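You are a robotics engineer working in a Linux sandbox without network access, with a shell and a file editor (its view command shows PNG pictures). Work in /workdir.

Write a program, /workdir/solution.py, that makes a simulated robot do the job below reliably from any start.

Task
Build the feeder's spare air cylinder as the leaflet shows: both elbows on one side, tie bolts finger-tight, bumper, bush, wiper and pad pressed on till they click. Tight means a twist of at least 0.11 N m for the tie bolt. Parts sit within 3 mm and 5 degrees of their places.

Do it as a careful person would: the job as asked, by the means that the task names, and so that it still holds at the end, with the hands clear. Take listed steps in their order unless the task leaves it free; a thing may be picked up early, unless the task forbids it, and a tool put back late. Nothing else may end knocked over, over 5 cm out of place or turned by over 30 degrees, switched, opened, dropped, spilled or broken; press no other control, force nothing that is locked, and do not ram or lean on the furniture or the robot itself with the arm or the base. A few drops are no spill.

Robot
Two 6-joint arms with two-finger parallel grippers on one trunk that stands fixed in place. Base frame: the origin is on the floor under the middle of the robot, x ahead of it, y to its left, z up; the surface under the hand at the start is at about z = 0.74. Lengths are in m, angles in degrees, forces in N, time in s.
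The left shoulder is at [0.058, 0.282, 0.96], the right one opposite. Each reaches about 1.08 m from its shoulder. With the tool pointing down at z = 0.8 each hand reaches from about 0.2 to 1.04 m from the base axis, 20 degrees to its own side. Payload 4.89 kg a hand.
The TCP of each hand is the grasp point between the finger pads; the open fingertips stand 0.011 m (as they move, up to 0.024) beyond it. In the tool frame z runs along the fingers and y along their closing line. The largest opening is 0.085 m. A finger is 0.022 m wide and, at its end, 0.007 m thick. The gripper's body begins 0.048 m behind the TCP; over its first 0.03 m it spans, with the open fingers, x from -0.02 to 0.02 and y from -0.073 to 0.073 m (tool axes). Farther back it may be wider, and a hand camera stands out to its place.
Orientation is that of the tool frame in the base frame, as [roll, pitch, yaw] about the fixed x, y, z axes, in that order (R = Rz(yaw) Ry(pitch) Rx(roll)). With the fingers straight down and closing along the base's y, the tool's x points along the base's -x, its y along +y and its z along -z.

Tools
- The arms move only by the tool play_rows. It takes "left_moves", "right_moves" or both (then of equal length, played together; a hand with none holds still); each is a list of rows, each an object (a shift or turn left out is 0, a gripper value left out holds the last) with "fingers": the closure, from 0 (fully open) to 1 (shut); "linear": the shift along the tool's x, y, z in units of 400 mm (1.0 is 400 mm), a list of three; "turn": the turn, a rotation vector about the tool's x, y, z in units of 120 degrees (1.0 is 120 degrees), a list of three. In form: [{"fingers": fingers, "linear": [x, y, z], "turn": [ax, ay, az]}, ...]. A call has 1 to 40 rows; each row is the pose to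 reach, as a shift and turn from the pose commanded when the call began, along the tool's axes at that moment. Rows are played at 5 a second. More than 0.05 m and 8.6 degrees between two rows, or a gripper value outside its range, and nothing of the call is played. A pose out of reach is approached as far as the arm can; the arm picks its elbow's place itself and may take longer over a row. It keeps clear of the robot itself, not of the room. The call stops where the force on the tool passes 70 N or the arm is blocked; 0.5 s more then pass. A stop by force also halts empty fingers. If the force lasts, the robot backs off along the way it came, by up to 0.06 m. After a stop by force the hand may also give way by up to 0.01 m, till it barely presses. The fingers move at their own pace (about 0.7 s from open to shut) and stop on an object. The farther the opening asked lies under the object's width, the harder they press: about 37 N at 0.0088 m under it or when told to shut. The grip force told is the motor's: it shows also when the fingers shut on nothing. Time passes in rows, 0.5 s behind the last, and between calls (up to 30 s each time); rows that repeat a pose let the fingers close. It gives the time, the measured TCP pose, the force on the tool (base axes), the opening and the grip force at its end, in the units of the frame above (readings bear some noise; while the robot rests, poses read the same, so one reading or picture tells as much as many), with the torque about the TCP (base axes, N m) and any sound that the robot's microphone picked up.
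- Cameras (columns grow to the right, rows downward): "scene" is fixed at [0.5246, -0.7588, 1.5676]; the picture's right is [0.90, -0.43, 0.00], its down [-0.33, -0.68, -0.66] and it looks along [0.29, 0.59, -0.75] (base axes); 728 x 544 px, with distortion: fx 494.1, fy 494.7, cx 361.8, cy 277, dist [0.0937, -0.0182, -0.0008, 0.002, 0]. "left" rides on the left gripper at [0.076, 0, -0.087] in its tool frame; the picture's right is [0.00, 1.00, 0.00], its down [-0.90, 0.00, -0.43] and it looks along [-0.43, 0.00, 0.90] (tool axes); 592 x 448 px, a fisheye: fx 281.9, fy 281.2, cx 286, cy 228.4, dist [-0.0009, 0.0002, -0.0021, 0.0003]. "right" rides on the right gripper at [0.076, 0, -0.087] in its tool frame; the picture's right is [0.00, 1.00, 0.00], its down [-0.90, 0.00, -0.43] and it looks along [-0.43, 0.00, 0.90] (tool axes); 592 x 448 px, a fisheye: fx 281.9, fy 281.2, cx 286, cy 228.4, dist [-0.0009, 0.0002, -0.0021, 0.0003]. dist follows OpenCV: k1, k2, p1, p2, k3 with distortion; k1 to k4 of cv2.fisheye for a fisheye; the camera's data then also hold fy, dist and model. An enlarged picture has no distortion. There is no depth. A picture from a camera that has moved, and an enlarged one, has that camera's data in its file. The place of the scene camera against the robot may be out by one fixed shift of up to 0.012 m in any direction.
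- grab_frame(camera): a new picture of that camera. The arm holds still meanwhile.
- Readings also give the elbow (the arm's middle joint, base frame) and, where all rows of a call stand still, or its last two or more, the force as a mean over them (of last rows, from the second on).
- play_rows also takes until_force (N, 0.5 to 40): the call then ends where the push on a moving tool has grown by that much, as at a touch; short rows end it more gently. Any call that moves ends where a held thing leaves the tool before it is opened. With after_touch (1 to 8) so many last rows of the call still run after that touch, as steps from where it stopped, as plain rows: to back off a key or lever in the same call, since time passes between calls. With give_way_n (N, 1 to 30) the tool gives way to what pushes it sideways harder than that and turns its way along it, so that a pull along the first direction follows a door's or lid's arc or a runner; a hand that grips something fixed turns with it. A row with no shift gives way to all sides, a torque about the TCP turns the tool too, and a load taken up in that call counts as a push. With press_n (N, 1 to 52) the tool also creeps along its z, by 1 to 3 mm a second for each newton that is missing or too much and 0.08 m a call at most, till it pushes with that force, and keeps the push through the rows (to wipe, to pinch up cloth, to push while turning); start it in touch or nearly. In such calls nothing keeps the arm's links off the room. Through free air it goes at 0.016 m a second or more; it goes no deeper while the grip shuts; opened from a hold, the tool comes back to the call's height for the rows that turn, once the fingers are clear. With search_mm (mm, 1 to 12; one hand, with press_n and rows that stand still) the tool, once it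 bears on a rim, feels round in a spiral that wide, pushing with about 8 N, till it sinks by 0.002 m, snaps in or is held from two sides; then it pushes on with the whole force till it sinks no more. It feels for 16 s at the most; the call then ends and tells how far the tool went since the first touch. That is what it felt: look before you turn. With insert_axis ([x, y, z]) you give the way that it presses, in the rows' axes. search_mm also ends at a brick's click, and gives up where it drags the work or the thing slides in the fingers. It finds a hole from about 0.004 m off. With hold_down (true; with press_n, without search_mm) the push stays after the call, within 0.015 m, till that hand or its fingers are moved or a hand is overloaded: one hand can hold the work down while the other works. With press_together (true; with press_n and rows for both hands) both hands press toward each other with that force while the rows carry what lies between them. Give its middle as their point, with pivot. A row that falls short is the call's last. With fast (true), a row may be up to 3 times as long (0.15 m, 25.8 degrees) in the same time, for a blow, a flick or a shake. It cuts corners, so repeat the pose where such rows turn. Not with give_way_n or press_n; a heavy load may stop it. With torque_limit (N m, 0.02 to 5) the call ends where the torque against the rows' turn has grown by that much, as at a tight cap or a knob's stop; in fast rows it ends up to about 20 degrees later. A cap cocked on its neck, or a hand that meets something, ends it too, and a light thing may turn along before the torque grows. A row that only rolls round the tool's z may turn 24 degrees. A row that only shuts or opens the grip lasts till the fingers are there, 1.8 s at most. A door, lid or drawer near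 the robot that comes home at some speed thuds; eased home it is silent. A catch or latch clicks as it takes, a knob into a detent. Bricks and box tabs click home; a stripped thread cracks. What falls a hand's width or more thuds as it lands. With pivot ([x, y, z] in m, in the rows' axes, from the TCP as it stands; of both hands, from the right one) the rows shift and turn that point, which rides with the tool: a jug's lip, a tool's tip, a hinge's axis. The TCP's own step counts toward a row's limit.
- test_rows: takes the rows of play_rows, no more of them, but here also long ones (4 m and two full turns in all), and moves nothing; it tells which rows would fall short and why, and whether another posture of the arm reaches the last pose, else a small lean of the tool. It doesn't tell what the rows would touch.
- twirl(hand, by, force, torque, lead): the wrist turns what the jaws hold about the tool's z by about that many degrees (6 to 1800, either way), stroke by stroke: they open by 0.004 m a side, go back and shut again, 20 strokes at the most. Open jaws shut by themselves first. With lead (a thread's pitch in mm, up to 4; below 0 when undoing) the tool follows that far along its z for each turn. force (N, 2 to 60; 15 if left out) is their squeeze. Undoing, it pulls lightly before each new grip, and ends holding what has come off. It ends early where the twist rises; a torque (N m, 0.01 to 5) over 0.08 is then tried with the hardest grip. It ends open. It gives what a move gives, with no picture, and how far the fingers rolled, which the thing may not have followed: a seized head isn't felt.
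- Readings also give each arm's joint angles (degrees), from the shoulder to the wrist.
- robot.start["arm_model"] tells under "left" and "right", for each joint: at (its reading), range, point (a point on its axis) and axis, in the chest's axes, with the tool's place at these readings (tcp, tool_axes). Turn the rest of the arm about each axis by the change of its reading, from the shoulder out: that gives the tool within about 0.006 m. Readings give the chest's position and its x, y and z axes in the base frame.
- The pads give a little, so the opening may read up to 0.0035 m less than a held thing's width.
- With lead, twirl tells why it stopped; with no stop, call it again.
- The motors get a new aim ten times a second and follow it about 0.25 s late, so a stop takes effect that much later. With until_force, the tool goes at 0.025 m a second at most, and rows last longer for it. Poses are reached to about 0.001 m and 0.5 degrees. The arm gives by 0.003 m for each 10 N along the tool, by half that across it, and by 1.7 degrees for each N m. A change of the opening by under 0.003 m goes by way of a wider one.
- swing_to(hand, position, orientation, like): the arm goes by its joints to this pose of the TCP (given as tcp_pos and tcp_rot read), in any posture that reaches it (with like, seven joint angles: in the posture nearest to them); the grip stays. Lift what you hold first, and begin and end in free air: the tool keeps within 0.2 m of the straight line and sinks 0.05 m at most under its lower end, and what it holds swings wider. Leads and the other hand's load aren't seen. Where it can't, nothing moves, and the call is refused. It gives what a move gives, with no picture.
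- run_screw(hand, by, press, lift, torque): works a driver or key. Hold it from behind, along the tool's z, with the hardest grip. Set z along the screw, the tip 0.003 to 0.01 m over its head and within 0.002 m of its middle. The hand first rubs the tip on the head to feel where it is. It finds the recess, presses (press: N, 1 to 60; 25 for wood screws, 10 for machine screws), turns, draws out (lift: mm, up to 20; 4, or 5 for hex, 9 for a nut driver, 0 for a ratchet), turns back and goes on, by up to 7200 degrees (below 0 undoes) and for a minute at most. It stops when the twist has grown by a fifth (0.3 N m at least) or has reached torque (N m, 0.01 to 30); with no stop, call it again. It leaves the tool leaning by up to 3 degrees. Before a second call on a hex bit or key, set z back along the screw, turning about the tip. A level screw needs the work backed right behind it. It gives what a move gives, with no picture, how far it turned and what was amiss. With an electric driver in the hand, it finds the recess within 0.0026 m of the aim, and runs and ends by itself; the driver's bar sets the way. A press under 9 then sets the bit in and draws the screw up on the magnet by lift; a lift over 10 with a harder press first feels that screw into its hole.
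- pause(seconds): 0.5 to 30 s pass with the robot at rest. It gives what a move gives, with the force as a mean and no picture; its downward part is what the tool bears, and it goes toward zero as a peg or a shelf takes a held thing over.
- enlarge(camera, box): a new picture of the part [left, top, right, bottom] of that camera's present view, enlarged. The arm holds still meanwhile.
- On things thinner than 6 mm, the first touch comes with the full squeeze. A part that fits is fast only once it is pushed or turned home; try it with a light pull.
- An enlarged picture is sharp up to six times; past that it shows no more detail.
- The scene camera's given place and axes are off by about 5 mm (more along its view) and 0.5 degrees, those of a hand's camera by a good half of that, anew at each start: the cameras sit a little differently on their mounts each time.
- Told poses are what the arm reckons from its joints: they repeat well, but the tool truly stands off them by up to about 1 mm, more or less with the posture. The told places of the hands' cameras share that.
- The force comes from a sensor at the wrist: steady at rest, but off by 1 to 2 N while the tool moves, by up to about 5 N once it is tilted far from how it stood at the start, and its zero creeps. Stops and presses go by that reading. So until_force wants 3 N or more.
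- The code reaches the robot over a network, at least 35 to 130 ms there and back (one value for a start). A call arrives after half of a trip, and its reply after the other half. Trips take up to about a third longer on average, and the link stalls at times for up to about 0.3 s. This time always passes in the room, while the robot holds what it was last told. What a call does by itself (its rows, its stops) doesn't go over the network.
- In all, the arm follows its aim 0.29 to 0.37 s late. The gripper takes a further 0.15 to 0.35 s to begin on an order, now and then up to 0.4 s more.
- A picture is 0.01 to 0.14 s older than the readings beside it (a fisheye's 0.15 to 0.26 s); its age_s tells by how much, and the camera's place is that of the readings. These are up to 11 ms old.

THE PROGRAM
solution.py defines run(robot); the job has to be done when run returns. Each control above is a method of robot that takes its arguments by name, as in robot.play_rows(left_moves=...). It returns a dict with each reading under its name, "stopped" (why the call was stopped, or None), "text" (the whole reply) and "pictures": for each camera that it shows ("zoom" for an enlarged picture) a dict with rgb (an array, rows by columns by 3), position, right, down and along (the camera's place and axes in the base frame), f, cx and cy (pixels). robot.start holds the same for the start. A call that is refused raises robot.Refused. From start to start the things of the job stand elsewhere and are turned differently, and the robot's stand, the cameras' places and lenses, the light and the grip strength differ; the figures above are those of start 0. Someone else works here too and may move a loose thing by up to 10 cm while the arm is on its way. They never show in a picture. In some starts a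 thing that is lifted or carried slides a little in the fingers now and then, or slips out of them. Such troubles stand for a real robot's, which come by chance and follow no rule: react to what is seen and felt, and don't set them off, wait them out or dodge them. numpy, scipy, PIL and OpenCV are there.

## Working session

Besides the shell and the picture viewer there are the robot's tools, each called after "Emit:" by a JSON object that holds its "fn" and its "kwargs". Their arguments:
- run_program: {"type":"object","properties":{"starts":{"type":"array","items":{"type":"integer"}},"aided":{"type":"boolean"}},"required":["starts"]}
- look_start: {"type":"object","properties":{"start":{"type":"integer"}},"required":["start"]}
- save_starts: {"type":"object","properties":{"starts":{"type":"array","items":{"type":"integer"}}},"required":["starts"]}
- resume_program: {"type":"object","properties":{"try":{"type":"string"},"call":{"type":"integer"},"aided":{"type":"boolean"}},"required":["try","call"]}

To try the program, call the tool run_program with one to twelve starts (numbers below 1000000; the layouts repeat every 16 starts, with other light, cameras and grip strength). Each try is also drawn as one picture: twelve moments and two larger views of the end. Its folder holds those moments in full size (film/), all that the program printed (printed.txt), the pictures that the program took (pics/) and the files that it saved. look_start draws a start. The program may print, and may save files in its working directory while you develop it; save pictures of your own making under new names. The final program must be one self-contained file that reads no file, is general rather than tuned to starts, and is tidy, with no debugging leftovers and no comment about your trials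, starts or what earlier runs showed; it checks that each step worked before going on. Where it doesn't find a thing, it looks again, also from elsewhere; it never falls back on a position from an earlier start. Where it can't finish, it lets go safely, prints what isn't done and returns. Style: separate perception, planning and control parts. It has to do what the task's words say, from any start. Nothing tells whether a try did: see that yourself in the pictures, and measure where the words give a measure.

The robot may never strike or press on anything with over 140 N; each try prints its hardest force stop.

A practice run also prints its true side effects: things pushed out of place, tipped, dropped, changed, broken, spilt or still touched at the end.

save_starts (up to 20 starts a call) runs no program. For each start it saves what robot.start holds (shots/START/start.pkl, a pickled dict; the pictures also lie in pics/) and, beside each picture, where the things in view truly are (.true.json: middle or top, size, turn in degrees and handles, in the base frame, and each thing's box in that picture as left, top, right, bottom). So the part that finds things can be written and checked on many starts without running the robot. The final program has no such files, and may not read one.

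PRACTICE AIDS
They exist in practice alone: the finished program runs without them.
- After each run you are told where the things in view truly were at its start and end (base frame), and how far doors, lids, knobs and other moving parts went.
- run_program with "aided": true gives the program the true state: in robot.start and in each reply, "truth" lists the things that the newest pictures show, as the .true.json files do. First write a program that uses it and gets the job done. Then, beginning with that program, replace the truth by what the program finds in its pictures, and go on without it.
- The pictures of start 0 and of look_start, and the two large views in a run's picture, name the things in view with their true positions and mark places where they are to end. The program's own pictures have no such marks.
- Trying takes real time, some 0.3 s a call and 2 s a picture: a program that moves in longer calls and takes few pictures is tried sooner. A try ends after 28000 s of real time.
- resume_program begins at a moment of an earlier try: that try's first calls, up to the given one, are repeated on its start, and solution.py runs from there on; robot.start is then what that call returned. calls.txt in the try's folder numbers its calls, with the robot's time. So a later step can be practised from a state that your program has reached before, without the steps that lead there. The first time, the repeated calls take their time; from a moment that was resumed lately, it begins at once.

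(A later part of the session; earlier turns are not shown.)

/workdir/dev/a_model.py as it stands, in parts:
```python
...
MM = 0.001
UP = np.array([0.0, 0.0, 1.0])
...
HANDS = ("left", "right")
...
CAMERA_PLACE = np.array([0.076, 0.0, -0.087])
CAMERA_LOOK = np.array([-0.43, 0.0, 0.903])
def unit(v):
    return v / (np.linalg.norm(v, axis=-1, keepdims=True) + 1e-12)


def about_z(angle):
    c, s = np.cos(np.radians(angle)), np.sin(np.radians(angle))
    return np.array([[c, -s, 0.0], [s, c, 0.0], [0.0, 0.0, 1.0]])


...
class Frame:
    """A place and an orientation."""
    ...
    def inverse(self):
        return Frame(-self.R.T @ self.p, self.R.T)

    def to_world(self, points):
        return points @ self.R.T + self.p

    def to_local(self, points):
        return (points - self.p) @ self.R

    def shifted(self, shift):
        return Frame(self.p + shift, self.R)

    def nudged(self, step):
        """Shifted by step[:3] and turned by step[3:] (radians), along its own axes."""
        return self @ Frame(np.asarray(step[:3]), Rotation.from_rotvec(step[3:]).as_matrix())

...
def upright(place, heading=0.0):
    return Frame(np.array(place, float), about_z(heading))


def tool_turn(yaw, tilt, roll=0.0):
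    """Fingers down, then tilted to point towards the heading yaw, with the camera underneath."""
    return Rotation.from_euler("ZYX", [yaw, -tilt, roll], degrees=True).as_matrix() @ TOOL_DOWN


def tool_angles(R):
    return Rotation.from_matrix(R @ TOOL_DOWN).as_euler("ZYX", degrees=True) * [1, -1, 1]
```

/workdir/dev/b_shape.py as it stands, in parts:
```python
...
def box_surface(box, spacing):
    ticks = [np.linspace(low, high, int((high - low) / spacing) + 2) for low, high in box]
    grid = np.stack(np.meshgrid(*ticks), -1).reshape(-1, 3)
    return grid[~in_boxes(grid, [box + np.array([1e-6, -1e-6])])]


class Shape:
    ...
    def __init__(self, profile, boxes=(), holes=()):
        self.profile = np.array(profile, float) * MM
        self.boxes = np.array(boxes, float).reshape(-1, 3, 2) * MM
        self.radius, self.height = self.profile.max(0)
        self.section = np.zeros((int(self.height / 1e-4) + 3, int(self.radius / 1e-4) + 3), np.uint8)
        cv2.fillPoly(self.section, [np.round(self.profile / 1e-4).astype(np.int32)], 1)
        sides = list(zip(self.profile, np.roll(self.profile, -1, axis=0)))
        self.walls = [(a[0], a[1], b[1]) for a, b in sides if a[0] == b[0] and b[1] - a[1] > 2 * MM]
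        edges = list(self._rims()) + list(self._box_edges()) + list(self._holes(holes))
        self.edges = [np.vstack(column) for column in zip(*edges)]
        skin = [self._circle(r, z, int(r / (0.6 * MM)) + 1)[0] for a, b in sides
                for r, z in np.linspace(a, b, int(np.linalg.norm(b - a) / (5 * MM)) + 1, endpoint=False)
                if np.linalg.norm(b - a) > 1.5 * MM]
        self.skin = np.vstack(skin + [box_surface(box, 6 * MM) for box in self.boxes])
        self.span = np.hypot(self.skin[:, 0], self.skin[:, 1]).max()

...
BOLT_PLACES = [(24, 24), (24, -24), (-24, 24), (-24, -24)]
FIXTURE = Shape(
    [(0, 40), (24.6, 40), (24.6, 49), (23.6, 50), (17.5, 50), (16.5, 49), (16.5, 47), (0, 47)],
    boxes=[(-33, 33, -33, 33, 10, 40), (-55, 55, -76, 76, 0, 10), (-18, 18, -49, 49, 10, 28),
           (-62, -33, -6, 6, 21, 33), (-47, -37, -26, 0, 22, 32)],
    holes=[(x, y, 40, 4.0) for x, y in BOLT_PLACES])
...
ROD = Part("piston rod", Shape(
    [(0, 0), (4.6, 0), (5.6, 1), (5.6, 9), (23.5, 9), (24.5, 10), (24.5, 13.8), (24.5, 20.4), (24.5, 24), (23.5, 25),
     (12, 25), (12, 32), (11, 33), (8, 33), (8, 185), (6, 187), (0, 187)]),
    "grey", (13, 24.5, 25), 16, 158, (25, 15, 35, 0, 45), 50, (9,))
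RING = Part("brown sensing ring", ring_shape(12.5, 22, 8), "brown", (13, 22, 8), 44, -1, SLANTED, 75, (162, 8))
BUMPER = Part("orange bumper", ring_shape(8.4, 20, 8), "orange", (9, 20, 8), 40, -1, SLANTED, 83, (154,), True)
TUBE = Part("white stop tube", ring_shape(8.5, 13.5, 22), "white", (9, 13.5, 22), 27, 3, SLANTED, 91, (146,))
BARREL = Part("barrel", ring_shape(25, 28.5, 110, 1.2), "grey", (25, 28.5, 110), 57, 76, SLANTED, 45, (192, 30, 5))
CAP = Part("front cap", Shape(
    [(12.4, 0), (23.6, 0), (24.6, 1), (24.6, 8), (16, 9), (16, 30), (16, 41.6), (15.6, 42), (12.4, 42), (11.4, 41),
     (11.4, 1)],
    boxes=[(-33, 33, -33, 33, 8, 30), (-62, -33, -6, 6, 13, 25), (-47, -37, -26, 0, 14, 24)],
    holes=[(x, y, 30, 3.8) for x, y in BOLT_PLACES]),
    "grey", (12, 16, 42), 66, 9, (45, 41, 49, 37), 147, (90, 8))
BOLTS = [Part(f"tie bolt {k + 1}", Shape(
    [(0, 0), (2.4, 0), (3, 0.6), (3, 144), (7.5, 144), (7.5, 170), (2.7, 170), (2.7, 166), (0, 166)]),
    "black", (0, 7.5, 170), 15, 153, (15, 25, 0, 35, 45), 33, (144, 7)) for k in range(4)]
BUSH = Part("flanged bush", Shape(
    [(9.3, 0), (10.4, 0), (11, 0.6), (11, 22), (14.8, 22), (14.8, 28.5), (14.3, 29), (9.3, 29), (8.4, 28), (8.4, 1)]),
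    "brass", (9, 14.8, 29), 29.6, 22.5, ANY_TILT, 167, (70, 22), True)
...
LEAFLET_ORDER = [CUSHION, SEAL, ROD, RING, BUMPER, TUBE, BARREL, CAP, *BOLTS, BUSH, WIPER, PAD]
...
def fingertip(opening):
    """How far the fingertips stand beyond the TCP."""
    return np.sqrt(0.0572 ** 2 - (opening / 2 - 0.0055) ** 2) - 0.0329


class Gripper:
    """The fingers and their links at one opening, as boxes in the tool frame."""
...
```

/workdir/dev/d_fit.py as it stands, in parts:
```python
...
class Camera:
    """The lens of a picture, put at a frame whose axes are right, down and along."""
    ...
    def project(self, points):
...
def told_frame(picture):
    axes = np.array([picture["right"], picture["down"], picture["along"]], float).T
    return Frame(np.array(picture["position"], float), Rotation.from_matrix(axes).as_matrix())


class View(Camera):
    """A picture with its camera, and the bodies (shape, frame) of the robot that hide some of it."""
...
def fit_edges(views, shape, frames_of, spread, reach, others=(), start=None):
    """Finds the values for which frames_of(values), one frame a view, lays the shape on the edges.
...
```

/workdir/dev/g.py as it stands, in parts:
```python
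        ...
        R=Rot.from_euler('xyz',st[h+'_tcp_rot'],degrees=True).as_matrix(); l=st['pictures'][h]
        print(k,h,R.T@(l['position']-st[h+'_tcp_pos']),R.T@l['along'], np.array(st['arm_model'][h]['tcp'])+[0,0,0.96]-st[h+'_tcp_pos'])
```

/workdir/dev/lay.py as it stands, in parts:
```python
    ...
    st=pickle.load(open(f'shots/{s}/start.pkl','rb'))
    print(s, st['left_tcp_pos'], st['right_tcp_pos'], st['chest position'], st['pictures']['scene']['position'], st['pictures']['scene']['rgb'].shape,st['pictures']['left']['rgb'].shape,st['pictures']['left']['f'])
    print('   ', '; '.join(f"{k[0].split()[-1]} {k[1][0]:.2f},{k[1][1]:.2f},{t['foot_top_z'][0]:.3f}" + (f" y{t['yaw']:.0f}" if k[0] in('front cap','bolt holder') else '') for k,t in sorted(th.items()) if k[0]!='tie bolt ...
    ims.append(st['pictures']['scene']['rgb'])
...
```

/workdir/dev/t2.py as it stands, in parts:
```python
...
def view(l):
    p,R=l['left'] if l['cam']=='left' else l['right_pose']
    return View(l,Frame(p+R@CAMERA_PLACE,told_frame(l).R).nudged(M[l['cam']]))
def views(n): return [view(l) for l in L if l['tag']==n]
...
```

View /workdir/pics/m.png

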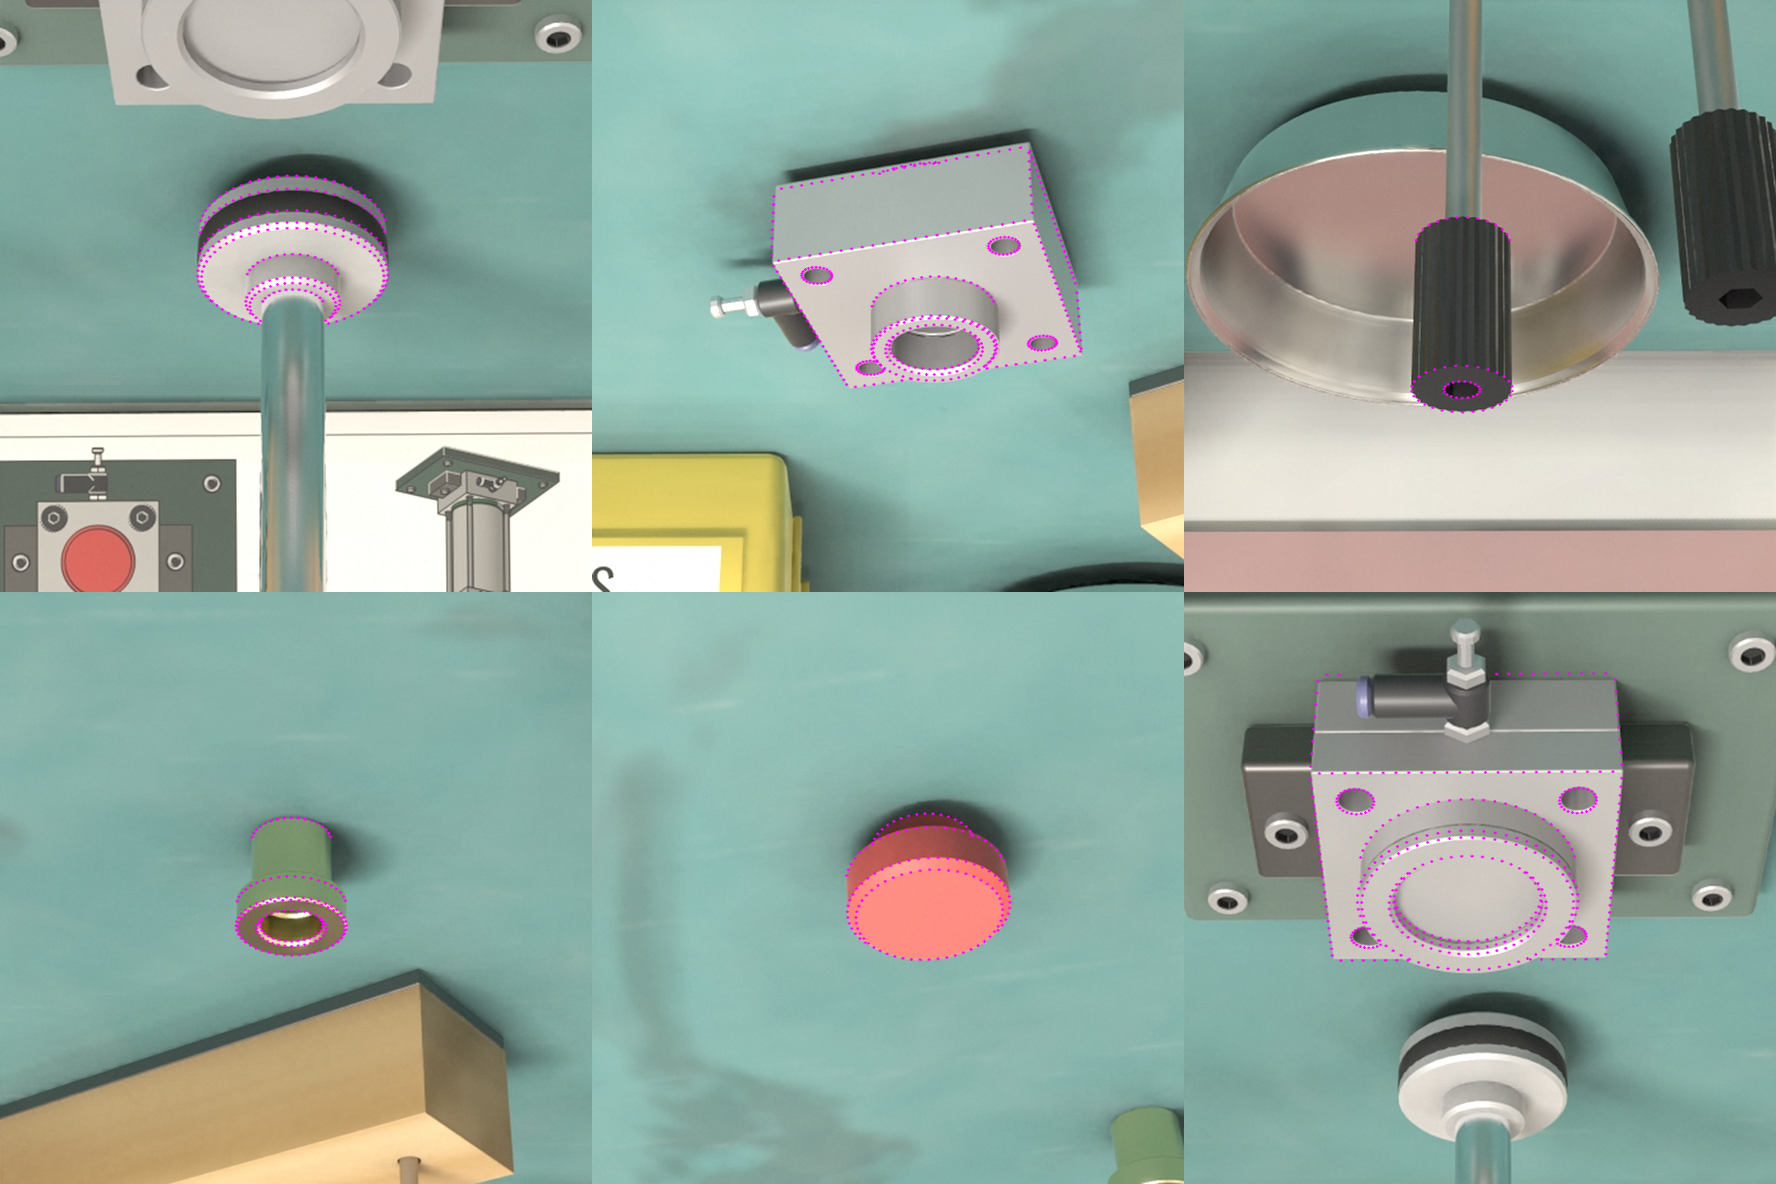

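```bash
cd /workdir/dev && python3 - <<'EOF'
s=open('b_shape.py').read()
s=s.replace('''astype(np.int32)], 1)
''','''astype(np.int32)], 1)
        self.section = cv2.erode(self.section, np.ones((3, 3), np.uint8))
''')
s=s.replace("boxes=[(-33, 33, -33, 33, 10, 40), (-55, 55, -76, 76, 0, 10), (-18, 18, -49, 49, 10, 28),","boxes=[(-33, 33, -33, 33, 12, 40), (-55, 55, -76, 76, 0, 12), (-18, 18, -49, 49, 12, 26),")
open('b_shape.py','w').write(s)
EOF
python3 t2.py | cut -c1-200
cat > e_plan.py <<'EOF'


# ======================================================================================
# Planning
# ======================================================================================

class ArmModel:
    """Where an arm's links lie for a tool pose, with the elbow up."""

    def __init__(self, model, chest):
        points = np.array(model["point"]) + chest
        across, wrist_axis, roll_axis = (np.array(model["axis"][k]) for k in (1, 5, 6))

        def in_plane(v):
            return np.linalg.norm(v - (v @ across) * across)

        self.base = points[0]
        self.upper, self.fore = in_plane(points[3] - points[1]), in_plane(points[4] - points[3])
        self.offset = (points[5] - self.base) @ across
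        self.wrist = abs((points[6] - points[5]) @ wrist_axis)
        self.tool = abs((np.array(model["tcp"]) + chest - points[5]) @ roll_axis)

    def posture(self, tool):
        """Spare reach, the last joint's angle and the links as (end, end, radius); None if out of reach."""
        wrist = tool.p - self.tool * tool.axis
        x, y, _ = wrist - self.base
        if np.hypot(x, y) < 0.2:
            return None
        bearing = np.arctan2(y, x) - np.arcsin(self.offset / np.hypot(x, y))
        ahead, left, _ = about_z(np.degrees(bearing)).T
        inward = left * np.sign(self.offset)
        knuckle = unit(np.cross(tool.axis, left))
        bend = wrist - self.wrist * knuckle
        end = bend - self.offset * left
        forward, rise = (end - self.base) @ ahead, end[2] - self.base[2]
        far = np.hypot(forward, rise)
        spare = self.upper + self.fore - far
        roll = np.degrees(np.arctan2(np.cross(-knuckle, tool.R[:, 0]) @ tool.axis, -knuckle @ tool.R[:, 0]))
        if spare < 0.003 or forward < 0.16 or abs(tool.axis @ left) > 0.85 or abs(roll) > 168:
            return None
        lift = np.arctan2(rise, forward) + np.arccos((self.upper ** 2 + far ** 2 - self.fore ** 2) / (2 * self.upper * far))
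        elbow = self.base + self.upper * (np.cos(lift) * ahead + np.sin(lift) * UP)
        links = [(tool.p - 0.13 * tool.axis, wrist - 0.02 * tool.axis, 0.04),
                 (wrist, bend - 0.02 * knuckle, 0.041),
                 (bend, end - 0.015 * inward, 0.042),
                 (end, elbow, 0.042),
                 (elbow + 0.02 * inward, elbow + 0.15 * inward, 0.06),
                 (elbow + 0.138 * inward, self.base + 0.138 * inward, 0.055)]
        return spare, roll, links

    def within_reach(self, tool, spare=0.008):
        """The pose, drawn level towards the middle of the arm's range as far as it has to be."""
        way = unit((tool.p - self.base) * [1, 1, 0])
        way *= -1 if np.linalg.norm((tool.p - self.base)[:2]) > 0.58 else 1
        for pull in np.arange(0, 0.25, 0.005):
            posture = self.posture(tool.shifted(pull * way))
            if posture and posture[0] >= spare:
                return tool.shifted(pull * way)
        return None


def box_distances(points, boxes):
    gaps = np.maximum(np.maximum(boxes[:, None, :, 0] - points, points - boxes[:, None, :, 1]), 0)
    return np.sqrt((gaps ** 2).sum(-1).min(1, initial=1.0))


def line_distance(points, a, b):
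    along = np.clip((points - a) @ (b - a) / ((b - a) @ (b - a)), 0, 1)
    return np.sqrt(((points - a - along[:, None] * (b - a)) ** 2).sum(1).min(initial=1.0))


HAND_FITTINGS = np.array([[(0.064, 0.099), (-0.021, 0.021), (-0.116, -0.082)],
                          [(0.03, 0.07), (-0.012, 0.012), (-0.128, -0.1)],
                          [(-0.055, -0.03), (-0.019, 0.019), (-0.121, -0.082)],
                          [(-0.034, 0.034), (-0.034, 0.034), (-0.13, -0.094)]])


class Bench:
    """What is known of the bench and of the things on it."""

    def __init__(self, height):
        self.height = height
        self.fixture = None
        self.wall = 1.0
        self.clutter = np.zeros((0, 3))
        self.places = {}
        self.fitted = []

    def bodies(self, without=None):
        return [(FIXTURE, self.fixture)] + [(part.shape, frame) for part, frame in self.places.items() if part is not without]

    def points(self, without=None):
        return np.vstack([self.clutter] + [frame.to_world(shape.skin) for shape, frame in self.bodies(without)])

    def seat(self, part):
        x, y = BOLT_PLACES[BOLTS.index(part)] if part in BOLTS else (0, 0)
        return self.fixture @ upright(np.array([x, y, part.seat]) * MM)


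@dataclass
class Grasp:
    """A way to take a part: the tool's pose, and the opening with which it comes."""
    hand: str
    tool: Frame
    opening: float
    cost: float


def grip_point(part, tilt):
    """Where the part's foot lies in the tool frame when it is held upright with that tilt."""
    sine = np.sin(np.radians(tilt))
    crossing = 0.011 * np.sin(np.radians(np.clip(2 * tilt, -90, 90)))
    rise = part.grip * MM + 0.011 * abs(sine) - crossing * sine
    return np.array([crossing, 0, fingertip(part.width * MM - 0.001)]) - rise * tool_turn(0, tilt)[2]


def tool_for(part, frame, yaw, tilt):
    """The tool's pose that holds the part where it is, with yaw and tilt in the part's own axes."""
    turn = frame.R @ tool_turn(yaw, tilt)
    return Frame(frame.p - turn @ grip_point(part, tilt), turn)


def between(start, goal, step=0.04, turn=7.0):
    """Poses from just after start to goal; a thing that is upright at both ends stays so."""
    first, last = tool_angles(start.R), tool_angles(goal.R)
    count = int(max(np.linalg.norm(goal.p - start.p) / step, np.linalg.norm(last - first) / turn)) + 1
    return [Frame(start.p + s * (goal.p - start.p), tool_turn(*(first + s * (last - first))))
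            for s in np.arange(1, count + 1) / count]


class Planner:
    """Chooses grasps and routes that are within reach and clear of everything known."""

    YAWS = np.arange(-150, 151, 15)

    def __init__(self, start, bench):
        self.arms = {hand: ArmModel(start["arm_model"][hand], np.array(start["chest position"])) for hand in HANDS}
        self.bench = bench

    def rest(self, hand):
        base = self.arms[hand].base
        return Frame(np.array([base[0] + 0.3, 0.3 if hand == "left" else -0.48, self.bench.height + 0.36]), tool_turn(0, 0))

    def obstacles(self, hand, without=None):
        """Points on all that this hand has to keep clear of, the other arm at rest included."""
        other = HANDS[1 - HANDS.index(hand)]
        rest = self.rest(other)
        ball = unit(box_surface(np.array([(-1.0, 1.0)] * 3), 0.8))
        links = self.arms[other].posture(rest)[2] + [(rest.p + 0.05 * UP, rest.p + 0.1 * UP, 0.09)]
        skin = [centre + radius * ball for a, b, radius in links for centre in np.linspace(a, b, 6)]
        return np.vstack([self.bench.points(without)] + skin)

    def clearance(self, hand, tool, opening, points, load=None):
        """Least gaps of the fingertips and of all the rest; negative if the pose is out of reach."""
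        posture = self.arms[hand].posture(tool)
        if posture is None:
            return -1.0, -1.0
        boxes = np.vstack([Gripper(opening).boxes, HAND_FITTINGS])
        near = tool.to_local(points[((points - (tool.p - 0.05 * tool.axis)) ** 2).sum(1) < 0.16 ** 2])
        over_bench = tool.p[2] + (boxes * tool.R[2][:, None]).min(2).sum(1) - self.bench.height
        off_wall = self.bench.wall - tool.p[1] - (boxes * tool.R[1][:, None]).max(2).sum(1)
        gaps = np.min([box_distances(near, boxes), over_bench, off_wall], axis=0)
        tips = np.isin(np.arange(len(boxes)), (0, 1, 5, 6))
        rest = [gaps[~tips].min()]
        for a, b, radius in posture[2]:
            near = points[((points > np.minimum(a, b) - 0.11) & (points < np.maximum(a, b) + 0.11)).all(1)]
            rest.append(min(line_distance(near, a, b), min(a[2], b[2]) - self.bench.height,
                            self.bench.wall - max(a[1], b[1])) - radius - 0.008)
        if load:
            shape, frame = load[0], tool @ load[1]
            local = frame.to_local(points)
            beside = np.maximum(np.hypot(local[:, 0], local[:, 1]) - shape.span, 0)
            rest.append(np.hypot(beside, np.maximum(np.abs(local[:, 2] - shape.height / 2) - shape.height / 2, 0)).min())
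        return gaps[tips].min(), min(rest)

    def column_cost(self, hand, tool, opening, points, rise):
        """The cost of coming straight down to a pose from rise above it; None if that can't be done."""
        postures = [self.arms[hand].posture(tool.shifted(h * UP)) for h in (0, rise)]
        if None in postures:
            return None
        tips, rest = 1.0, 1.0
        for h in np.linspace(0, rise, int(rise / 0.04) + 2):
            gaps = self.clearance(hand, tool.shifted(h * UP), opening, points)
            tips, rest = min(tips, gaps[0]), min(rest, gaps[1])
            if tips < 0.0015 or rest < 0.006:
                return None
        spare = min(posture[0] for posture in postures)
        return (max(0, 1 - tips / 0.005) + 3 * max(0, 1 - rest / 0.025) ** 2 + 2 * max(0, 1 - spare / 0.04) ** 2
                + 0.5 * (postures[0][1] / 150) ** 2)

    def best_column(self, hand, tools, opening, points, rise):
        costs = [(self.column_cost(hand, tool, opening, points, rise), tool) for tool in tools]
        return min((Grasp(hand, tool, opening, cost) for cost, tool in costs if cost is not None),
                   key=lambda grasp: grasp.cost, default=None)

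    def taking(self, hand, part, tilt, yaws):
        frame = self.bench.places[part]
        tools = [tool_for(part, frame, yaw, tilt) for yaw in yaws]
        rise = 0.055 if part in BOLTS else 0.035
        return self.best_column(hand, tools, min(part.width * MM + 0.014, FULL_OPENING), self.obstacles(hand, part), rise)

    def fitting(self, hand, part, tilt):
        seat = self.bench.seat(part).shifted((0.007 if part in BOLTS else 0.003) * UP)
        yaws = [0] if part is CAP else self.YAWS[np.abs(self.YAWS) <= 105]
        tools = [tool_for(part, seat, yaw, tilt) for yaw in yaws]
        rise = part.mouths[0] * MM + 0.008
        return self.best_column(hand, tools, part.width * MM + 0.006, self.obstacles(hand, part), rise)

    def transfer(self, part):
        """The best pair of grasps, where the part is and at its seat; None if there is none."""
        options = []
        for rank, tilt in enumerate(part.tilts):
            for hand in HANDS:
                if options and min(option[0] for option in options) < 0.4 * rank + 1.0:
                    break
                take = self.taking(hand, part, tilt, [0] if part is CAP else self.YAWS)
                fit = take and self.fitting(hand, part, tilt)
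                if fit:
                    across = max(0.0, -take.tool.p[1] * np.sign(self.arms[hand].base[1]))
                    options.append((take.cost + fit.cost + 0.4 * rank + 5 * across, take, fit))
        return min(options, key=lambda option: option[0])[1:] if options else None

    def route(self, hand, start, goal, opening, load=None):
        """Poses from start to goal: up, across and down, as low as is clear of things."""
        points, arm = self.obstacles(hand), self.arms[hand]
        ends = [self.clearance(hand, pose, opening, points, load) for pose in (start, goal)]
        wanted = min(0.025, max(0.015, 0.9 * np.min(ends)))
        low, high = sorted([start.p[2], goal.p[2]])
        best = (-2.0, None)
        for level in np.r_[low, np.arange(high, max(high, self.bench.height + 0.46) + 0.01, 0.03)]:
            over = [pose.shifted(max(0, level - pose.p[2]) * UP) for pose in (start, goal)]
            legs = [between(start, over[0]) if level > start.p[2] else [], between(*over),
                    between(over[1], goal) if level > goal.p[2] else []]
            legs = [[arm.within_reach(pose, 0.004) for pose in leg] for leg in legs]
            path = legs[0] + legs[1] + legs[2]
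            if any(pose is None for pose in path):
                continue
            gap = wanted
            for k, pose in enumerate(path):
                plumb = any(np.linalg.norm((pose.p - end.p)[:2]) < 1e-4 for end in (start, goal))
                if not plumb or len(legs[0]) - 1 <= k < len(legs[0]) + len(legs[1]):
                    gap = min(gap, *self.clearance(hand, pose, opening, points, load))
                if gap <= best[0]:
                    break
            if not legs[0]:
                gap = min(gap, *ends[0])
            if gap >= wanted:
                return path
            best = max(best, (gap, path), key=lambda option: option[0])
        return best[1] if best[0] > 0.004 else None
EOF
cat > f_ctrl.py <<'EOF'


# ======================================================================================
# Control
# ======================================================================================

class Trouble(Exception):
    """A step did not work."""


class Arm:
    """Moves one hand and keeps its readings."""

    def __init__(self, robot, hand, readings, planner):
        self.robot, self.hand, self.readings, self.planner = robot, hand, readings, planner
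        self.part, self.hold = None, None
        self.heard = ""

    def call(self, control, **arguments):
        reply = getattr(self.robot, control)(**arguments)
        self.readings.update(reply)
        self.heard += " ".join(line for line in reply["text"].splitlines() if "click" in line or "thud" in line)
        return reply

    @property
    def tool(self):
        turn = Rotation.from_euler("xyz", self.readings[self.hand + "_tcp_rot"], degrees=True)
        return Frame(np.array(self.readings[self.hand + "_tcp_pos"]), turn.as_matrix())

    @property
    def opening(self):
        return self.readings[self.hand + "_opening"]

    @property
    def force(self):
        return np.array(self.readings[self.hand + "_force"])

    @property
    def held(self):
        """Where the held part is."""
        return self.tool @ self.hold

    def holds(self, part):
        return -0.0045 < self.opening - part.width * MM < 0.002 and self.readings[self.hand + "_finger_force"] > 3

    def play(self, poses, **options):
        """Plays the poses as rows; tells why that stopped early, if it did."""
        for first in range(0, len(poses), 40):
            steps = [self.tool.inverse() @ pose for pose in poses[first:first + 40]]
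            rows = [{"linear": (step.p / 0.4).tolist(),
                     "turn": (Rotation.from_matrix(step.R).as_rotvec(degrees=True) / 120).tolist()} for step in steps]
            stopped = self.call("play_rows", **{self.hand + "_moves": rows}, **options)["stopped"]
            if stopped:
                return stopped
        return None

    def glide(self, goal, step=0.02, **options):
        return self.play(between(self.tool, goal, step), **options)

    def rise(self, height, step=0.02):
        return self.glide(self.tool.shifted(height * UP), step)

    def feel(self, goal, step=0.003, force=4.5):
        """Moves slowly towards goal; tells whether something was met on the way."""
        return self.glide(goal, step, until_force=force) is not None

    def travel(self, goal):
        load = self.part and (self.part.shape, self.hold)
        path = self.planner.route(self.hand, self.tool, goal, self.opening, load)
        if path is None:
            raise Trouble("there is no clear way for the hand")
        stopped = self.play(path + path[-1:])
        if stopped or np.linalg.norm(self.tool.p - goal.p) > 0.015:
            raise Trouble(f"the hand did not arrive ({stopped or 'out of reach'})")

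    def settle(self, goal, hold=None, tolerance=0.25 * MM):
        """Trims the pose till the frame hold, which rides on the tool, lies at goal."""
        hold = hold or upright([0, 0, 0])
        for _ in range(4):
            now = self.tool @ hold
            turned = Rotation.from_matrix(now.R.T @ goal.R).magnitude() > np.radians(0.45)
            if not turned and np.linalg.norm((now.p - goal.p) * [1, 1, 0.5]) < tolerance:
                break
            self.glide(goal @ hold.inverse() if turned else self.tool.shifted(goal.p - now.p))

    def set_opening(self, opening):
        closure = float(np.clip(1 - opening / FULL_OPENING, 0, 1))
        self.call("play_rows", **{self.hand + "_moves": [{"fingers": closure}]})

    def press(self, force, rows=6, **options):
        """Pushes straight down with that force."""
        down = (-self.tool.R[2]).tolist()
        return self.play([self.tool] * rows, press_n=force, insert_axis=down, **options)

    def wait(self):
        self.call("pause", seconds=0.5)
EOF
cat > d2_eyes.py <<'EOF'


class Eyes:
    """Takes pictures with the hand cameras and measures things in them."""

    def __init__(self, robot, bench):
        self.robot, self.bench = robot, bench
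        self.mounts = {hand: np.zeros(6) for hand in HANDS}

    def picture(self, arm, points):
        """An enlarged picture that takes in the points."""
        arm.wait()
        turn = arm.tool.R @ np.array([[0, 1, 0], np.cross(unit(CAMERA_LOOK), [0, 1, 0]), unit(CAMERA_LOOK)]).T
        place = arm.tool.to_world(CAMERA_PLACE)
        camera = Camera(self.robot.start["pictures"][arm.hand], Frame(place, turn).nudged(self.mounts[arm.hand]))
        pixels = np.clip(camera.project(points), 0, camera.size)
        half = np.clip(np.ptp(pixels, axis=0).max() / 2, camera.size[0] / 12, camera.size[1] / 2)
        middle = np.clip((pixels.min(0) + pixels.max(0)) / 2, half, camera.size - half)
        box = [int(round(edge)) for edge in np.r_[middle - half, middle + half]]
        picture = self.robot.enlarge(camera=arm.hand, box=box)["pictures"]["zoom"]
        frame = Frame(place, told_frame(picture).R).nudged(self.mounts[arm.hand])
        return View(picture, frame, [(Gripper(arm.opening, 0.7 * MM), arm.tool)])

    def close_up(self, arm, shape, frame, margin=0.008, heights=(-1, 1)):
        skin = shape.skin[(shape.skin[:, 2] >= heights[0]) & (shape.skin[:, 2] <= heights[1])]
        rim = margin * np.vstack([np.eye(3), -np.eye(3)])
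        return self.picture(arm, (frame.to_world(skin[::3])[:, None] + rim).reshape(-1, 3))

    def measure(self, views, shape, frame, spread, reach, others=()):
        """The thing's frame that fits the views best; spread is in mm and degrees, along its axes."""
        spread = np.r_[np.array(spread[:3]) * MM, np.radians(spread[3:])]
        fit = fit_edges(views, shape, lambda step: [frame.nudged(step)] * len(views), spread, reach, others)
        return frame.nudged(fit.values), fit

    def calibrate(self, hand, views):
        """Finds how the camera sits on its mount, and the fixture, from views all round the fixture."""
        def fixture(values):
            return self.bench.fixture.nudged(np.r_[values[:3], 0, 0, values[3]])

        def frames_of(values):
            return [view.frame @ view.frame.nudged(values[4:]).inverse() @ fixture(values) for view in views]

        spread = [0.01, 0.01, 0.001, 0.03] + [0.003] * 3 + [0.003] * 3
        others = self.bench.bodies()[1:]
        fit = fit_edges(views, FIXTURE, frames_of, spread, 0.016, others)
        fit = fit_edges(views, FIXTURE, frames_of, spread, 0.002, others, fit.values)
        return fit.values[4:], fixture(fit.values), fit
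EOF
```

```text
black cushion [ 0.536  0.199 -0.44  -0.014  0.063  0.008] 0.98 [(1.01, 1.0), (0.41, 0.98), (-0.3, 0.99)] 180
green seal [-0.215 -0.304  0.258 -0.316  0.165  0.114] 0.84 [(1.07, 0.84), (1.16, 0.91), (1.11, 0.94)] 185
piston rod [-0.069 -0.063 -0.139  0.359 -0.349  0.178] 0.77 [(2.85, 0.85), (2.01, 0.94), (1.97, 0.92), (1.43, 0.82), (1.55, 0.82), (1.5, 0.84)] 933
brown sensing ring [-0.119 -0.     0.024 -0.025 -0.038 -0.031] 0.92 [(0.21, 0.89), (-0.29, 0.95), (0.03, 0.95)] 236
orange bumper [ 0.689  0.077  0.057 -0.006  0.014 -0.007] 0.94 [(0.31, 0.89), (0.27, 1.0), (-0.24, 0.99)] 247
white stop tube [ 0.182  0.55   0.159  0.007 -0.023 -0.005] 0.93 [(-0.19, 0.98), (-0.68, 1.0), (-0.89, 1.0)] 228
barrel [ 0.212 -0.119  0.132  0.009  0.266  0.001] 0.98 [(0.04, 0.98), (-0.06, 1.0), (1.03, 0.99)] 2157
front cap [ 0.089  0.235 -0.472  0.208 -0.023 -6.211] 0.78 [(-1.62, 0.77), (0.33, 0.93), (1.19, 0.91)] 1277
tie bolt [-1.559  0.41   0.154  6.305 25.58   0.165] 0.73 [(0.83, 0.9), (1.32, 0.86), (1.55, 0.77)] 316
flanged bush [-0.248 -0.047 -0.583 -0.016  0.016  0.016] 0.74 [(1.32, 0.78), (0.79, 0.62), (1.23, 0.9)] 278
blue wiper [ 0.285  0.108  0.151 -0.011 -0.002 -0.003] 0.78 [(0.69, 0.89), (0.17, 0.89), (-0.25, 0.95)] 118
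red pusher pad [-0.293  0.781 -0.278  0.009 -0.179  0.01 ] 0.93 [(-0.42, 0.98), (-0.27, 0.98), (-0.59, 1.0)] 354
fix [ 0.036  0.021 -0.234  0.248 -0.11   0.903] 0.84 [(0.67, 0.95), (0.51, 0.93), (0.99, 0.95), (0.73, 0.91), (0.38, 0.91), (1.4, 0.75), (0.45, 0.78), (1.12, 0.79), (0.59, 0.93), (0.45, 0.95), (0.4, 0
```

```bash
cd /workdir/dev && cat > rec.py <<'EOF'


import pickle, base64, traceback, time
np.set_printoptions(precision=2, suppress=True, linewidth=200)
class Rec:
    """dev wrapper: logs calls and pictures"""
    def __init__(s, robot):
        s._r = robot; s.start = robot.start; s.Refused = robot.Refused; s.last = dict(robot.start); s.n = 0; s.pics = []; s.f = open('trace.txt', 'w'); s.truth = {}
    def __getattr__(s, name):
        def f(**k):
            s.n += 1
            r = getattr(s._r, name)(**k)
            s.last.update(r)
            h = k.get('hand') or ('left' if 'left_moves' in k else 'right' if 'right_moves' in k else None)
            opt = {a: b for a, b in k.items() if not a.endswith('_moves') and a != 'insert_axis'}
            extra = [x for x in r['text'].split('\n') if not x.startswith(('left_', 'right_', 'chest', 't:', 'left joints', 'right joints'))]
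            line = f"{s.n} {name} {opt}"
            if h:
                rows = k.get(h + '_moves', [])
                line += f" {h[0]} n={len(rows)} t={r['t']} {r[h+'_tcp_pos']} {r[h+'_tcp_rot']} F{r[h+'_force']} T{r[h+'_torque']} o={r[h+'_opening']} g={r[h+'_finger_force']}"
            s.f.write(line + ' ' + ' | '.join(extra) + '\n'); s.f.flush()
            for c, p in (r.get('pictures') or {}).items():
                q = dict(p); q['jpg'] = cv2.imencode('.png', np.ascontiguousarray(q.pop('rgb')))[1]
                s.pics.append(dict(q, n=s.n, cam=k.get('camera'), truth=r.get('truth'), readings={a: b for a, b in s.last.items() if a.startswith(('left_', 'right_'))}))
            return r
        return f
    def note(s, *a):
        t = ' '.join(str(x) for x in a); print(f'[{s.n}]', t); s.f.write('## ' + t + '\n')
    def save(s):
        pickle.dump(s.pics, open('log.pkl', 'wb'))
def rel(a, b):
    d = b.inverse() @ a
    return f"d={d.p*1000} r={Rotation.from_matrix(d.R).as_rotvec(degrees=True)}"
EOF
cat > j1.py <<'EOF'
def looking(point, far, yaw, tilt):
    R = tool_turn(yaw, tilt)
    return Frame(point - R @ (CAMERA_PLACE + far * CAMERA_LOOK), R)

class Job:
    def __init__(s, robot):
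        s.robot = robot; s.bench = Bench(0.74); s.planner = Planner(robot.start, s.bench); s.eyes = Eyes(robot, s.bench)
        rd = dict(robot.start)
        s.arms = {h: Arm(robot, h, rd, s.planner) for h in HANDS}
    def state(s):
        b = s.bench
        return dict(mounts=s.eyes.mounts, fixture=(b.fixture.p, b.fixture.R), wall=b.wall, clutter=b.clutter.astype(np.float32), places={p.name: (f.p, f.R) for p, f in b.places.items()}, fitted=[p.name for p in b.fitted])
    def restore(s, st):
        b = s.bench; P = {p.name: p for p in LEAFLET_ORDER}
        s.eyes.mounts = st['mounts']; b.fixture = Frame(*st['fixture']); b.wall = st['wall']; b.clutter = st['clutter']; b.places = {P[n]: Frame(*f) for n, f in st['places'].items()}; b.fitted = [P[n] for n in st['fitted']]
    def use(s, hand):
        o = s.arms[HANDS[1 - HANDS.index(hand)]]
        if np.linalg.norm(o.tool.p - s.planner.rest(o.hand).p) > 0.02: o.travel(s.planner.rest(o.hand))
        return s.arms[hand]
    def setup(s):
        b = s.bench; note = s.robot.note
        b.fixture = upright([0.628, -0.044, 0.74]); b.wall = 0.6
        for h in HANDS: s.arms[h].play(between(s.arms[h].tool, s.planner.rest(h)))
        T = s.robot.grab_frame(camera='scene')['truth']; k = 0
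        for t in T:
            c = np.array(t['centre']); c[2] = t['foot_top_z'][0]
            if t['name'] == 'tie bolt': b.places[BOLTS[k]] = upright(c); k += 1
            elif t['name'] == 'front cap': b.places[CAP] = upright(c, t['yaw'] + 90) @ upright([0.0145, 0, 0])
            elif t['name'] in ('bolt holder', 'peg board', 'piston stand'):
                z = t['size']; hh = 0.012 if t['name'] == 'peg board' else z[2]
                b.clutter = np.vstack([b.clutter, upright(c, t['yaw']).to_world(box_surface(np.array([(-z[0]/2, z[0]/2), (-z[1]/2, z[1]/2), (0, hh)]), 0.008))])
            else: b.places[[p for p in LEAFLET_ORDER if p.name == t['name']][0]] = upright(c)
        for h in HANDS:
            arm = s.use(h); views = []
            for yaw, tilt in ((0, 25), (-70, -10), (0, -15), (110, -10)):
                arm.travel(s.planner.arms[h].within_reach(looking(b.fixture.p + 0.04 * UP, 0.36 if tilt > 0 else 0.3, yaw * (1 if h == 'right' else -1), tilt)))
                views.append(s.eyes.close_up(arm, FIXTURE, b.fixture, 0.016, (0.035, 1)))
            m, fx, fit = s.eyes.calibrate(h, views)
            note('calib', h, m * 1000, fx.p * 1000, fx.heading, fit.support)
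            s.eyes.mounts[h] = m; b.fixture = fx
    def put(s, part):
        b = s.bench; note = s.robot.note; eyes = s.eyes
        t0 = time.time(); take, fit = s.planner.transfer(part)
        note('PLAN', part.name, take.hand, tool_angles(take.tool.R), tool_angles(fit.tool.R), round(take.cost, 2), round(fit.cost, 2), round(time.time() - t0, 1))
        arm = s.use(take.hand); frame = b.places[part]; hold = take.tool.inverse() @ frame
        arm.set_opening(take.opening)
        over = s.planner.arms[arm.hand].within_reach(take.tool.shifted((part.shape.height - part.grip * MM + 0.02) * UP))
        arm.travel(over)
        v = eyes.close_up(arm, part.shape, frame)
        f, ft = eyes.measure([v], part.shape, frame, (4, 4, 0.01, *([2, 2] if part in BOLTS else [0.01, 0.01]), 3), 0.006, b.bodies(part))
        note(' seen', rel(f, frame), round(ft.support, 2), ft.points)
        if part is not CAP: f = Frame(f.p, Rotation.align_vectors([f.axis], [UP])[0].as_matrix())
        goal = f @ hold.inverse()
        arm.glide(goal.shifted((over.p[2] - goal.p[2]) * UP))
        if arm.feel(goal, 0.005): note(' touched on the way down')
        arm.settle(goal)
        arm.set_opening(0)
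        note(' gripped', arm.opening, arm.force, arm.holds(part))
        hold = arm.tool.inverse() @ f
        hold = hold.shifted([0, -hold.to_world(np.array([0, 0, part.grip * MM]))[1], 0])
        arm.part, arm.hold = part, hold; del b.places[part]
        v = eyes.close_up(arm, part.shape, arm.held, 0.004)
        g, ft = eyes.measure([v], part.shape, arm.held, (2, 2, 0.01, 0.01, 0.01, 1), 0.002)
        note(' in hand, down', rel(g, arm.held), round(ft.support, 2), ft.points)
        arm.glide(arm.tool.shifted((0.07 if part in BOLTS else 0.03) * f.axis), 0.01)
        seat = b.seat(part)
        if part is not CAP: seat = Frame(seat.p, about_z(tool_angles(fit.tool.R)[0] - tool_angles(take.tool.R)[0]))
        first = seat.shifted((part.mouths[0] + 8) * MM * UP)
        arm.travel(first @ hold.inverse())
        v = eyes.close_up(arm, part.shape, arm.held, 0.004)
        g, ft = eyes.measure([v], part.shape, arm.held, (2, 2, 2, 3, 3, 1), 0.003, b.bodies())
        note(' in hand, free', rel(g, arm.held), round(ft.support, 2), ft.points, arm.opening)
        t = 2 if part in (ROD, BARREL, *BOLTS) else 0.01
        g, ft = eyes.measure([v], part.shape, arm.held, (2, 2, 0.01, t, t, 1), 0.003, b.bodies())
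        note(' in hand, level', rel(g, arm.held), round(ft.support, 2), ft.points)
        arm.hold = arm.tool.inverse() @ g
        top = seat
        others = b.bodies() + [(part.shape, g)]
        if ROD in b.fitted and part not in BOLTS:
            v = eyes.close_up(arm, ROD.shape, b.places[ROD], 0.006, (0.15, 1))
            r, ft = eyes.measure([v], ROD.shape, b.places[ROD], (3, 3, 3, .01, .01, 1), 0.004, [o for o in others if o[0] is not ROD.shape])
            note(' rod top free', rel(r, b.seat(ROD)), round(ft.support, 2), ft.points)
            r, ft = eyes.measure([v], ROD.shape, b.places[ROD], (3, 3, .01, .01, .01, 1), 0.004, [o for o in others if o[0] is not ROD.shape])
            note(' rod top', rel(r, b.seat(ROD)), round(ft.support, 2), ft.points)
        arm.heard = ''
        for m in list(part.mouths):
            goal = seat.shifted((m + 3) * MM * UP)
            if arm.feel(goal @ arm.hold.inverse(), 0.005): note(' touched before mouth', m, rel(arm.held, seat), arm.force); break
            arm.settle(goal, arm.hold)
        low = -3 if part.grip > 0 else -1
        hit = arm.feel(arm.tool.shifted((seat.p[2] + low * MM - arm.held.p[2]) * UP), 0.004)
        note(' down', hit, rel(arm.held, seat), arm.force, arm.heard)
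        if part.clicks:
            arm.press(25)
            note(' pressed', rel(arm.held, seat), arm.force, arm.heard)
        b.places[part] = b.seat(part); b.fitted.append(part); arm.part = None
        arm.set_opening(part.width * MM + 0.006)
        arm.rise((part.mouths[0] + 10) * MM if part in (RING, BUMPER, TUBE, BUSH) else 0.11 if part in (BARREL, CAP) else 0.05)
        v = eyes.close_up(arm, part.shape, seat, 0.012)
        g, ft = eyes.measure([v], part.shape, b.seat(part), (.3, .3, 3, .01, .01, 1), 0.005, b.bodies(part))
        note(' placed', rel(g, b.seat(part)), round(ft.support, 2), ft.points, [(t['name'], t['centre'], t['foot_top_z'], t['tilt']) for t in s.robot.last['truth'] if t['name'] in part.name or t['name'] == 'piston rod'])

def run(robot):
    if STATE:
        st = pickle.loads(base64.b64decode(STATE)); 
        for p in st['start']['pictures'].values(): p['rgb'] = np.zeros(p.pop('shape'), np.uint8)
        robot.start.update(st['start'])
    robot = Rec(robot)
    if STATE: robot.start.update({k: v for k, v in robot.pause(seconds=0.5).items() if k != 'pictures'}); robot.n += st['n']
    job = Job(robot)
    def dump():
        st = dict(job.state(), n=robot.n, start=dict(arm_model=robot.start['arm_model'], pictures={c: dict({k: v for k, v in p.items() if k != 'rgb'}, shape=p['rgb'].shape) for c, p in robot.start['pictures'].items()}))
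        pickle.dump(st, open(f'state{robot.n}.pkl', 'wb'))
    try:
        if STATE: job.restore(st)
        else: job.setup()
        main(job, dump)
    except Exception:
        print(traceback.format_exc())
    robot.save()
EOF
cat > m1.py <<'EOF'
def main(job, dump):
    for part in LEAFLET_ORDER[len(job.bench.fitted):4]:
        dump(); job.put(part)
    dump()
EOF
cat > mk.sh <<'EOF'
#!/bin/bash
# mk.sh state|- files...
cd /workdir/dev; st=$1; shift
cat a_model.py b_shape.py d_fit.py d2_eyes.py e_plan.py f_ctrl.py rec.py "$@" > ../solution.py
if [ "$st" = - ]; then echo "STATE=None" >> ../solution.py; else echo "STATE='$(base64 -w0 ../runs/$st)'" >> ../solution.py; fi
python3 -m py_compile ../solution.py
EOF
chmod +x mk.sh; ./mk.sh - j1.py m1.py
```

```text
(no output)
```

Emit:
{"fn": "run_program", "kwargs": {"starts": [11], "aided": true}}

```text
start 11: the program ran to its end; ended at 131 s after 91 calls; force stops 0; side effects: none; picture: runs/007_start11/film.png
truly, at the start (base frame, m): green seal middle [0.635, 0.371, 0.76], turned -94.0 degrees; black cushion middle [0.488, -0.026, 0.746], turned -112.0 degrees; piston rod middle [0.748, -0.037, 0.833], turned -94.0 degrees; brown sensing ring middle [0.629, 0.291, 0.762], turned -94.0 degrees; white stop tube middle [0.513, 0.293, 0.751], turned -148.0 degrees; barrel middle [0.505, -0.117, 0.795], turned -73.0 degrees; front cap middle [0.689, -0.415, 0.761], turned 16.0 degrees; orange bumper middle [0.623, 0.221, 0.762], turned -94.0 degrees; flanged bush middle [0.603, -0.228, 0.754], turned 31.0 degrees; blue wiper middle [0.619, 0.161, 0.762], turned -94.0 degrees; red pusher pad middle [0.45, -0.281, 0.751], turned 6.0 degrees; tie bolt middle [0.712, -0.192, 0.831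], turned -56.0 degrees; tie bolt middle [0.737, -0.23, 0.831], turned -56.0 degrees; tie bolt middle [0.762, -0.267, 0.831], turned -56.0 degrees; tie bolt middle [0.787, -0.304, 0.831], turned -56.0 degrees; peg board middle [0.627, 0.271, 0.751], turned -94.0 degrees
truly, at the end (base frame, m): green seal middle [0.635, 0.372, 0.76], turned -96.0 degrees; black cushion middle [0.625, -0.041, 0.793], turned -23.0 degrees; piston rod middle [0.747, -0.036, 0.834], turned -93.0 degrees; brown sensing ring middle [0.629, 0.292, 0.762], turned -94.0 degrees; white stop tube middle [0.513, 0.293, 0.751], turned -148.0 degrees; barrel middle [0.505, -0.117, 0.795], turned -73.0 degrees; front cap middle [0.689, -0.415, 0.761], turned 16.0 degrees; orange bumper middle [0.623, 0.223, 0.762], turned -94.0 degrees; flanged bush middle [0.603, -0.228, 0.754], turned 31.0 degrees; blue wiper middle [0.619, 0.162, 0.762], turned -94.0 degrees; red pusher pad middle [0.45, -0.281, 0.751], turned 6.0 degrees; tie bolt middle [0.712, -0.192, 0.831], turned -56.0 degrees; tie bolt middle [0.737, -0.23, 0.831], turned -56.0 degrees; tie bolt middle [0.762, -0.267, 0.831], turned -56.0 degrees; tie bolt middle [0.787, -0.304, 0.831], turned -56.0 degrees; leaflet middle [0.952, 0.04, 0.873], turned -90.0 degrees
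[15] calib left [ 1.25 -4.27  1.67  0.15 -0.25  1.31] [625.17 -40.3  740.2 ] -0.02004851094383616 0.9018771331058021
[28] calib right [ 1.86  1.69 -3.84 -2.76  1.82 -0.09] [625.09 -40.31 740.19] 0.09027019340565888 0.887468030690537
[28] PLAN black cushion left [-120.   -0.    0.] [-29.91  -0.     0.  ] 0.57 0.05 0.2
[33]  seen d=[0.76 0.14 0.  ] r=[-0.    0.   -0.02] 0.93 84
[40]  gripped 0.0316 [0. 0. 0.] True
[42]  in hand, down d=[ 0.04 -0.98  0.  ] r=[-0.  0. -0.] 0.67 46
[46]  in hand, free d=[ 0.33 -0.26  1.53] r=[0.2  0.46 0.  ] 0.98 58 0.0316
[46]  in hand, level d=[-0.34 -1.32  0.  ] r=[-0.  0. -0.] 0.6 36
[52]  down True d=[0.12 0.25 2.42] r=[-0.17  0.1   0.01] [ 1.2 -0.1  0.2] 
[56]  placed d=[-0.11  0.03  0.1 ] r=[-0.  0.  0.] 0.49 41 [('black cushion', [0.624, -0.04, 0.795], [0.787, 0.803], 7), ('piston rod', [0.748, -0.037, 0.833], [0.74, 0.927], 0)]
[56] PLAN green seal left [15. -0.  0.] [-29.91  -0.     0.  ] 0.0 0.06 0.2
[60]  seen d=[-0.16  0.17  0.  ] r=[ 0.   -0.   -0.03] 0.81 117
[67]  gripped 0.0584 [ 0.2 -0.1  0.2] True
[69]  in hand, down d=[0.69 0.3  0.  ] r=[-0. -0. -0.] 0.6 80
[73]  in hand, free d=[-1.86 -0.88 -1.43] r=[-0.37 -1.23  0.  ] 0.23 22 0.0
[73]  in hand, level d=[-2.66 -1.33 -0.  ] r=[-0. -0.  0.] 0.22 21
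[74]  touched before mouth 19 d=[-0.28  0.02 23.41] r=[-0.22  0.04 -0.09] [ 0.  -0.1  0.6]
[75]  down True d=[-0.36 -0.05 23.41] r=[-0.22  0.04 -0.09] [ 0.  -0.2  0.9] 
[79]  placed d=[ 0.36 -0.41  6.67] r=[0. 0. 0.] 0.42 61 [('green seal', [0.635, 0.372, 0.76], [0.758, 0.763], 0), ('piston rod', [0.748, -0.037, 0.833], [0.74, 0.927], 0)]
[79] PLAN piston rod left [-30.  25.   0.] [-29.91  25.     0.  ] 0.0 0.0 0.1
[83]  seen d=[-0.25  0.02  0.  ] r=[-0.  0. -0.] 0.9 238
[87]  gripped 0.0156 [-0.8 -0.7 -0.4] True
[89]  in hand, down d=[-0.2  -0.13  0.  ] r=[-0.  0.  0.] 0.78 180
Traceback (most recent call last):
  File "solution.py", line 992, in run
    main(job, dump)
    ~~~~^^^^^^^^^^^
  File "solution.py", line 998, in main
    dump(); job.put(part)
            ~~~~~~~^^^^^^
  File "solution.py", line 944, in put
    arm.travel(first @ hold.inverse())
    ~~~~~~~~~~^^^^^^^^^^^^^^^^^^^^^^^^
  File "solution.py", line 820, in travel
    raise Trouble(f"the hand did not arrive ({stopped or 'out of reach'})")
<run_path>.Trouble: the hand did not arrive (stopped in row 1 (left hand): the held thing left the tool; the commanded pose is now the measured one)
```

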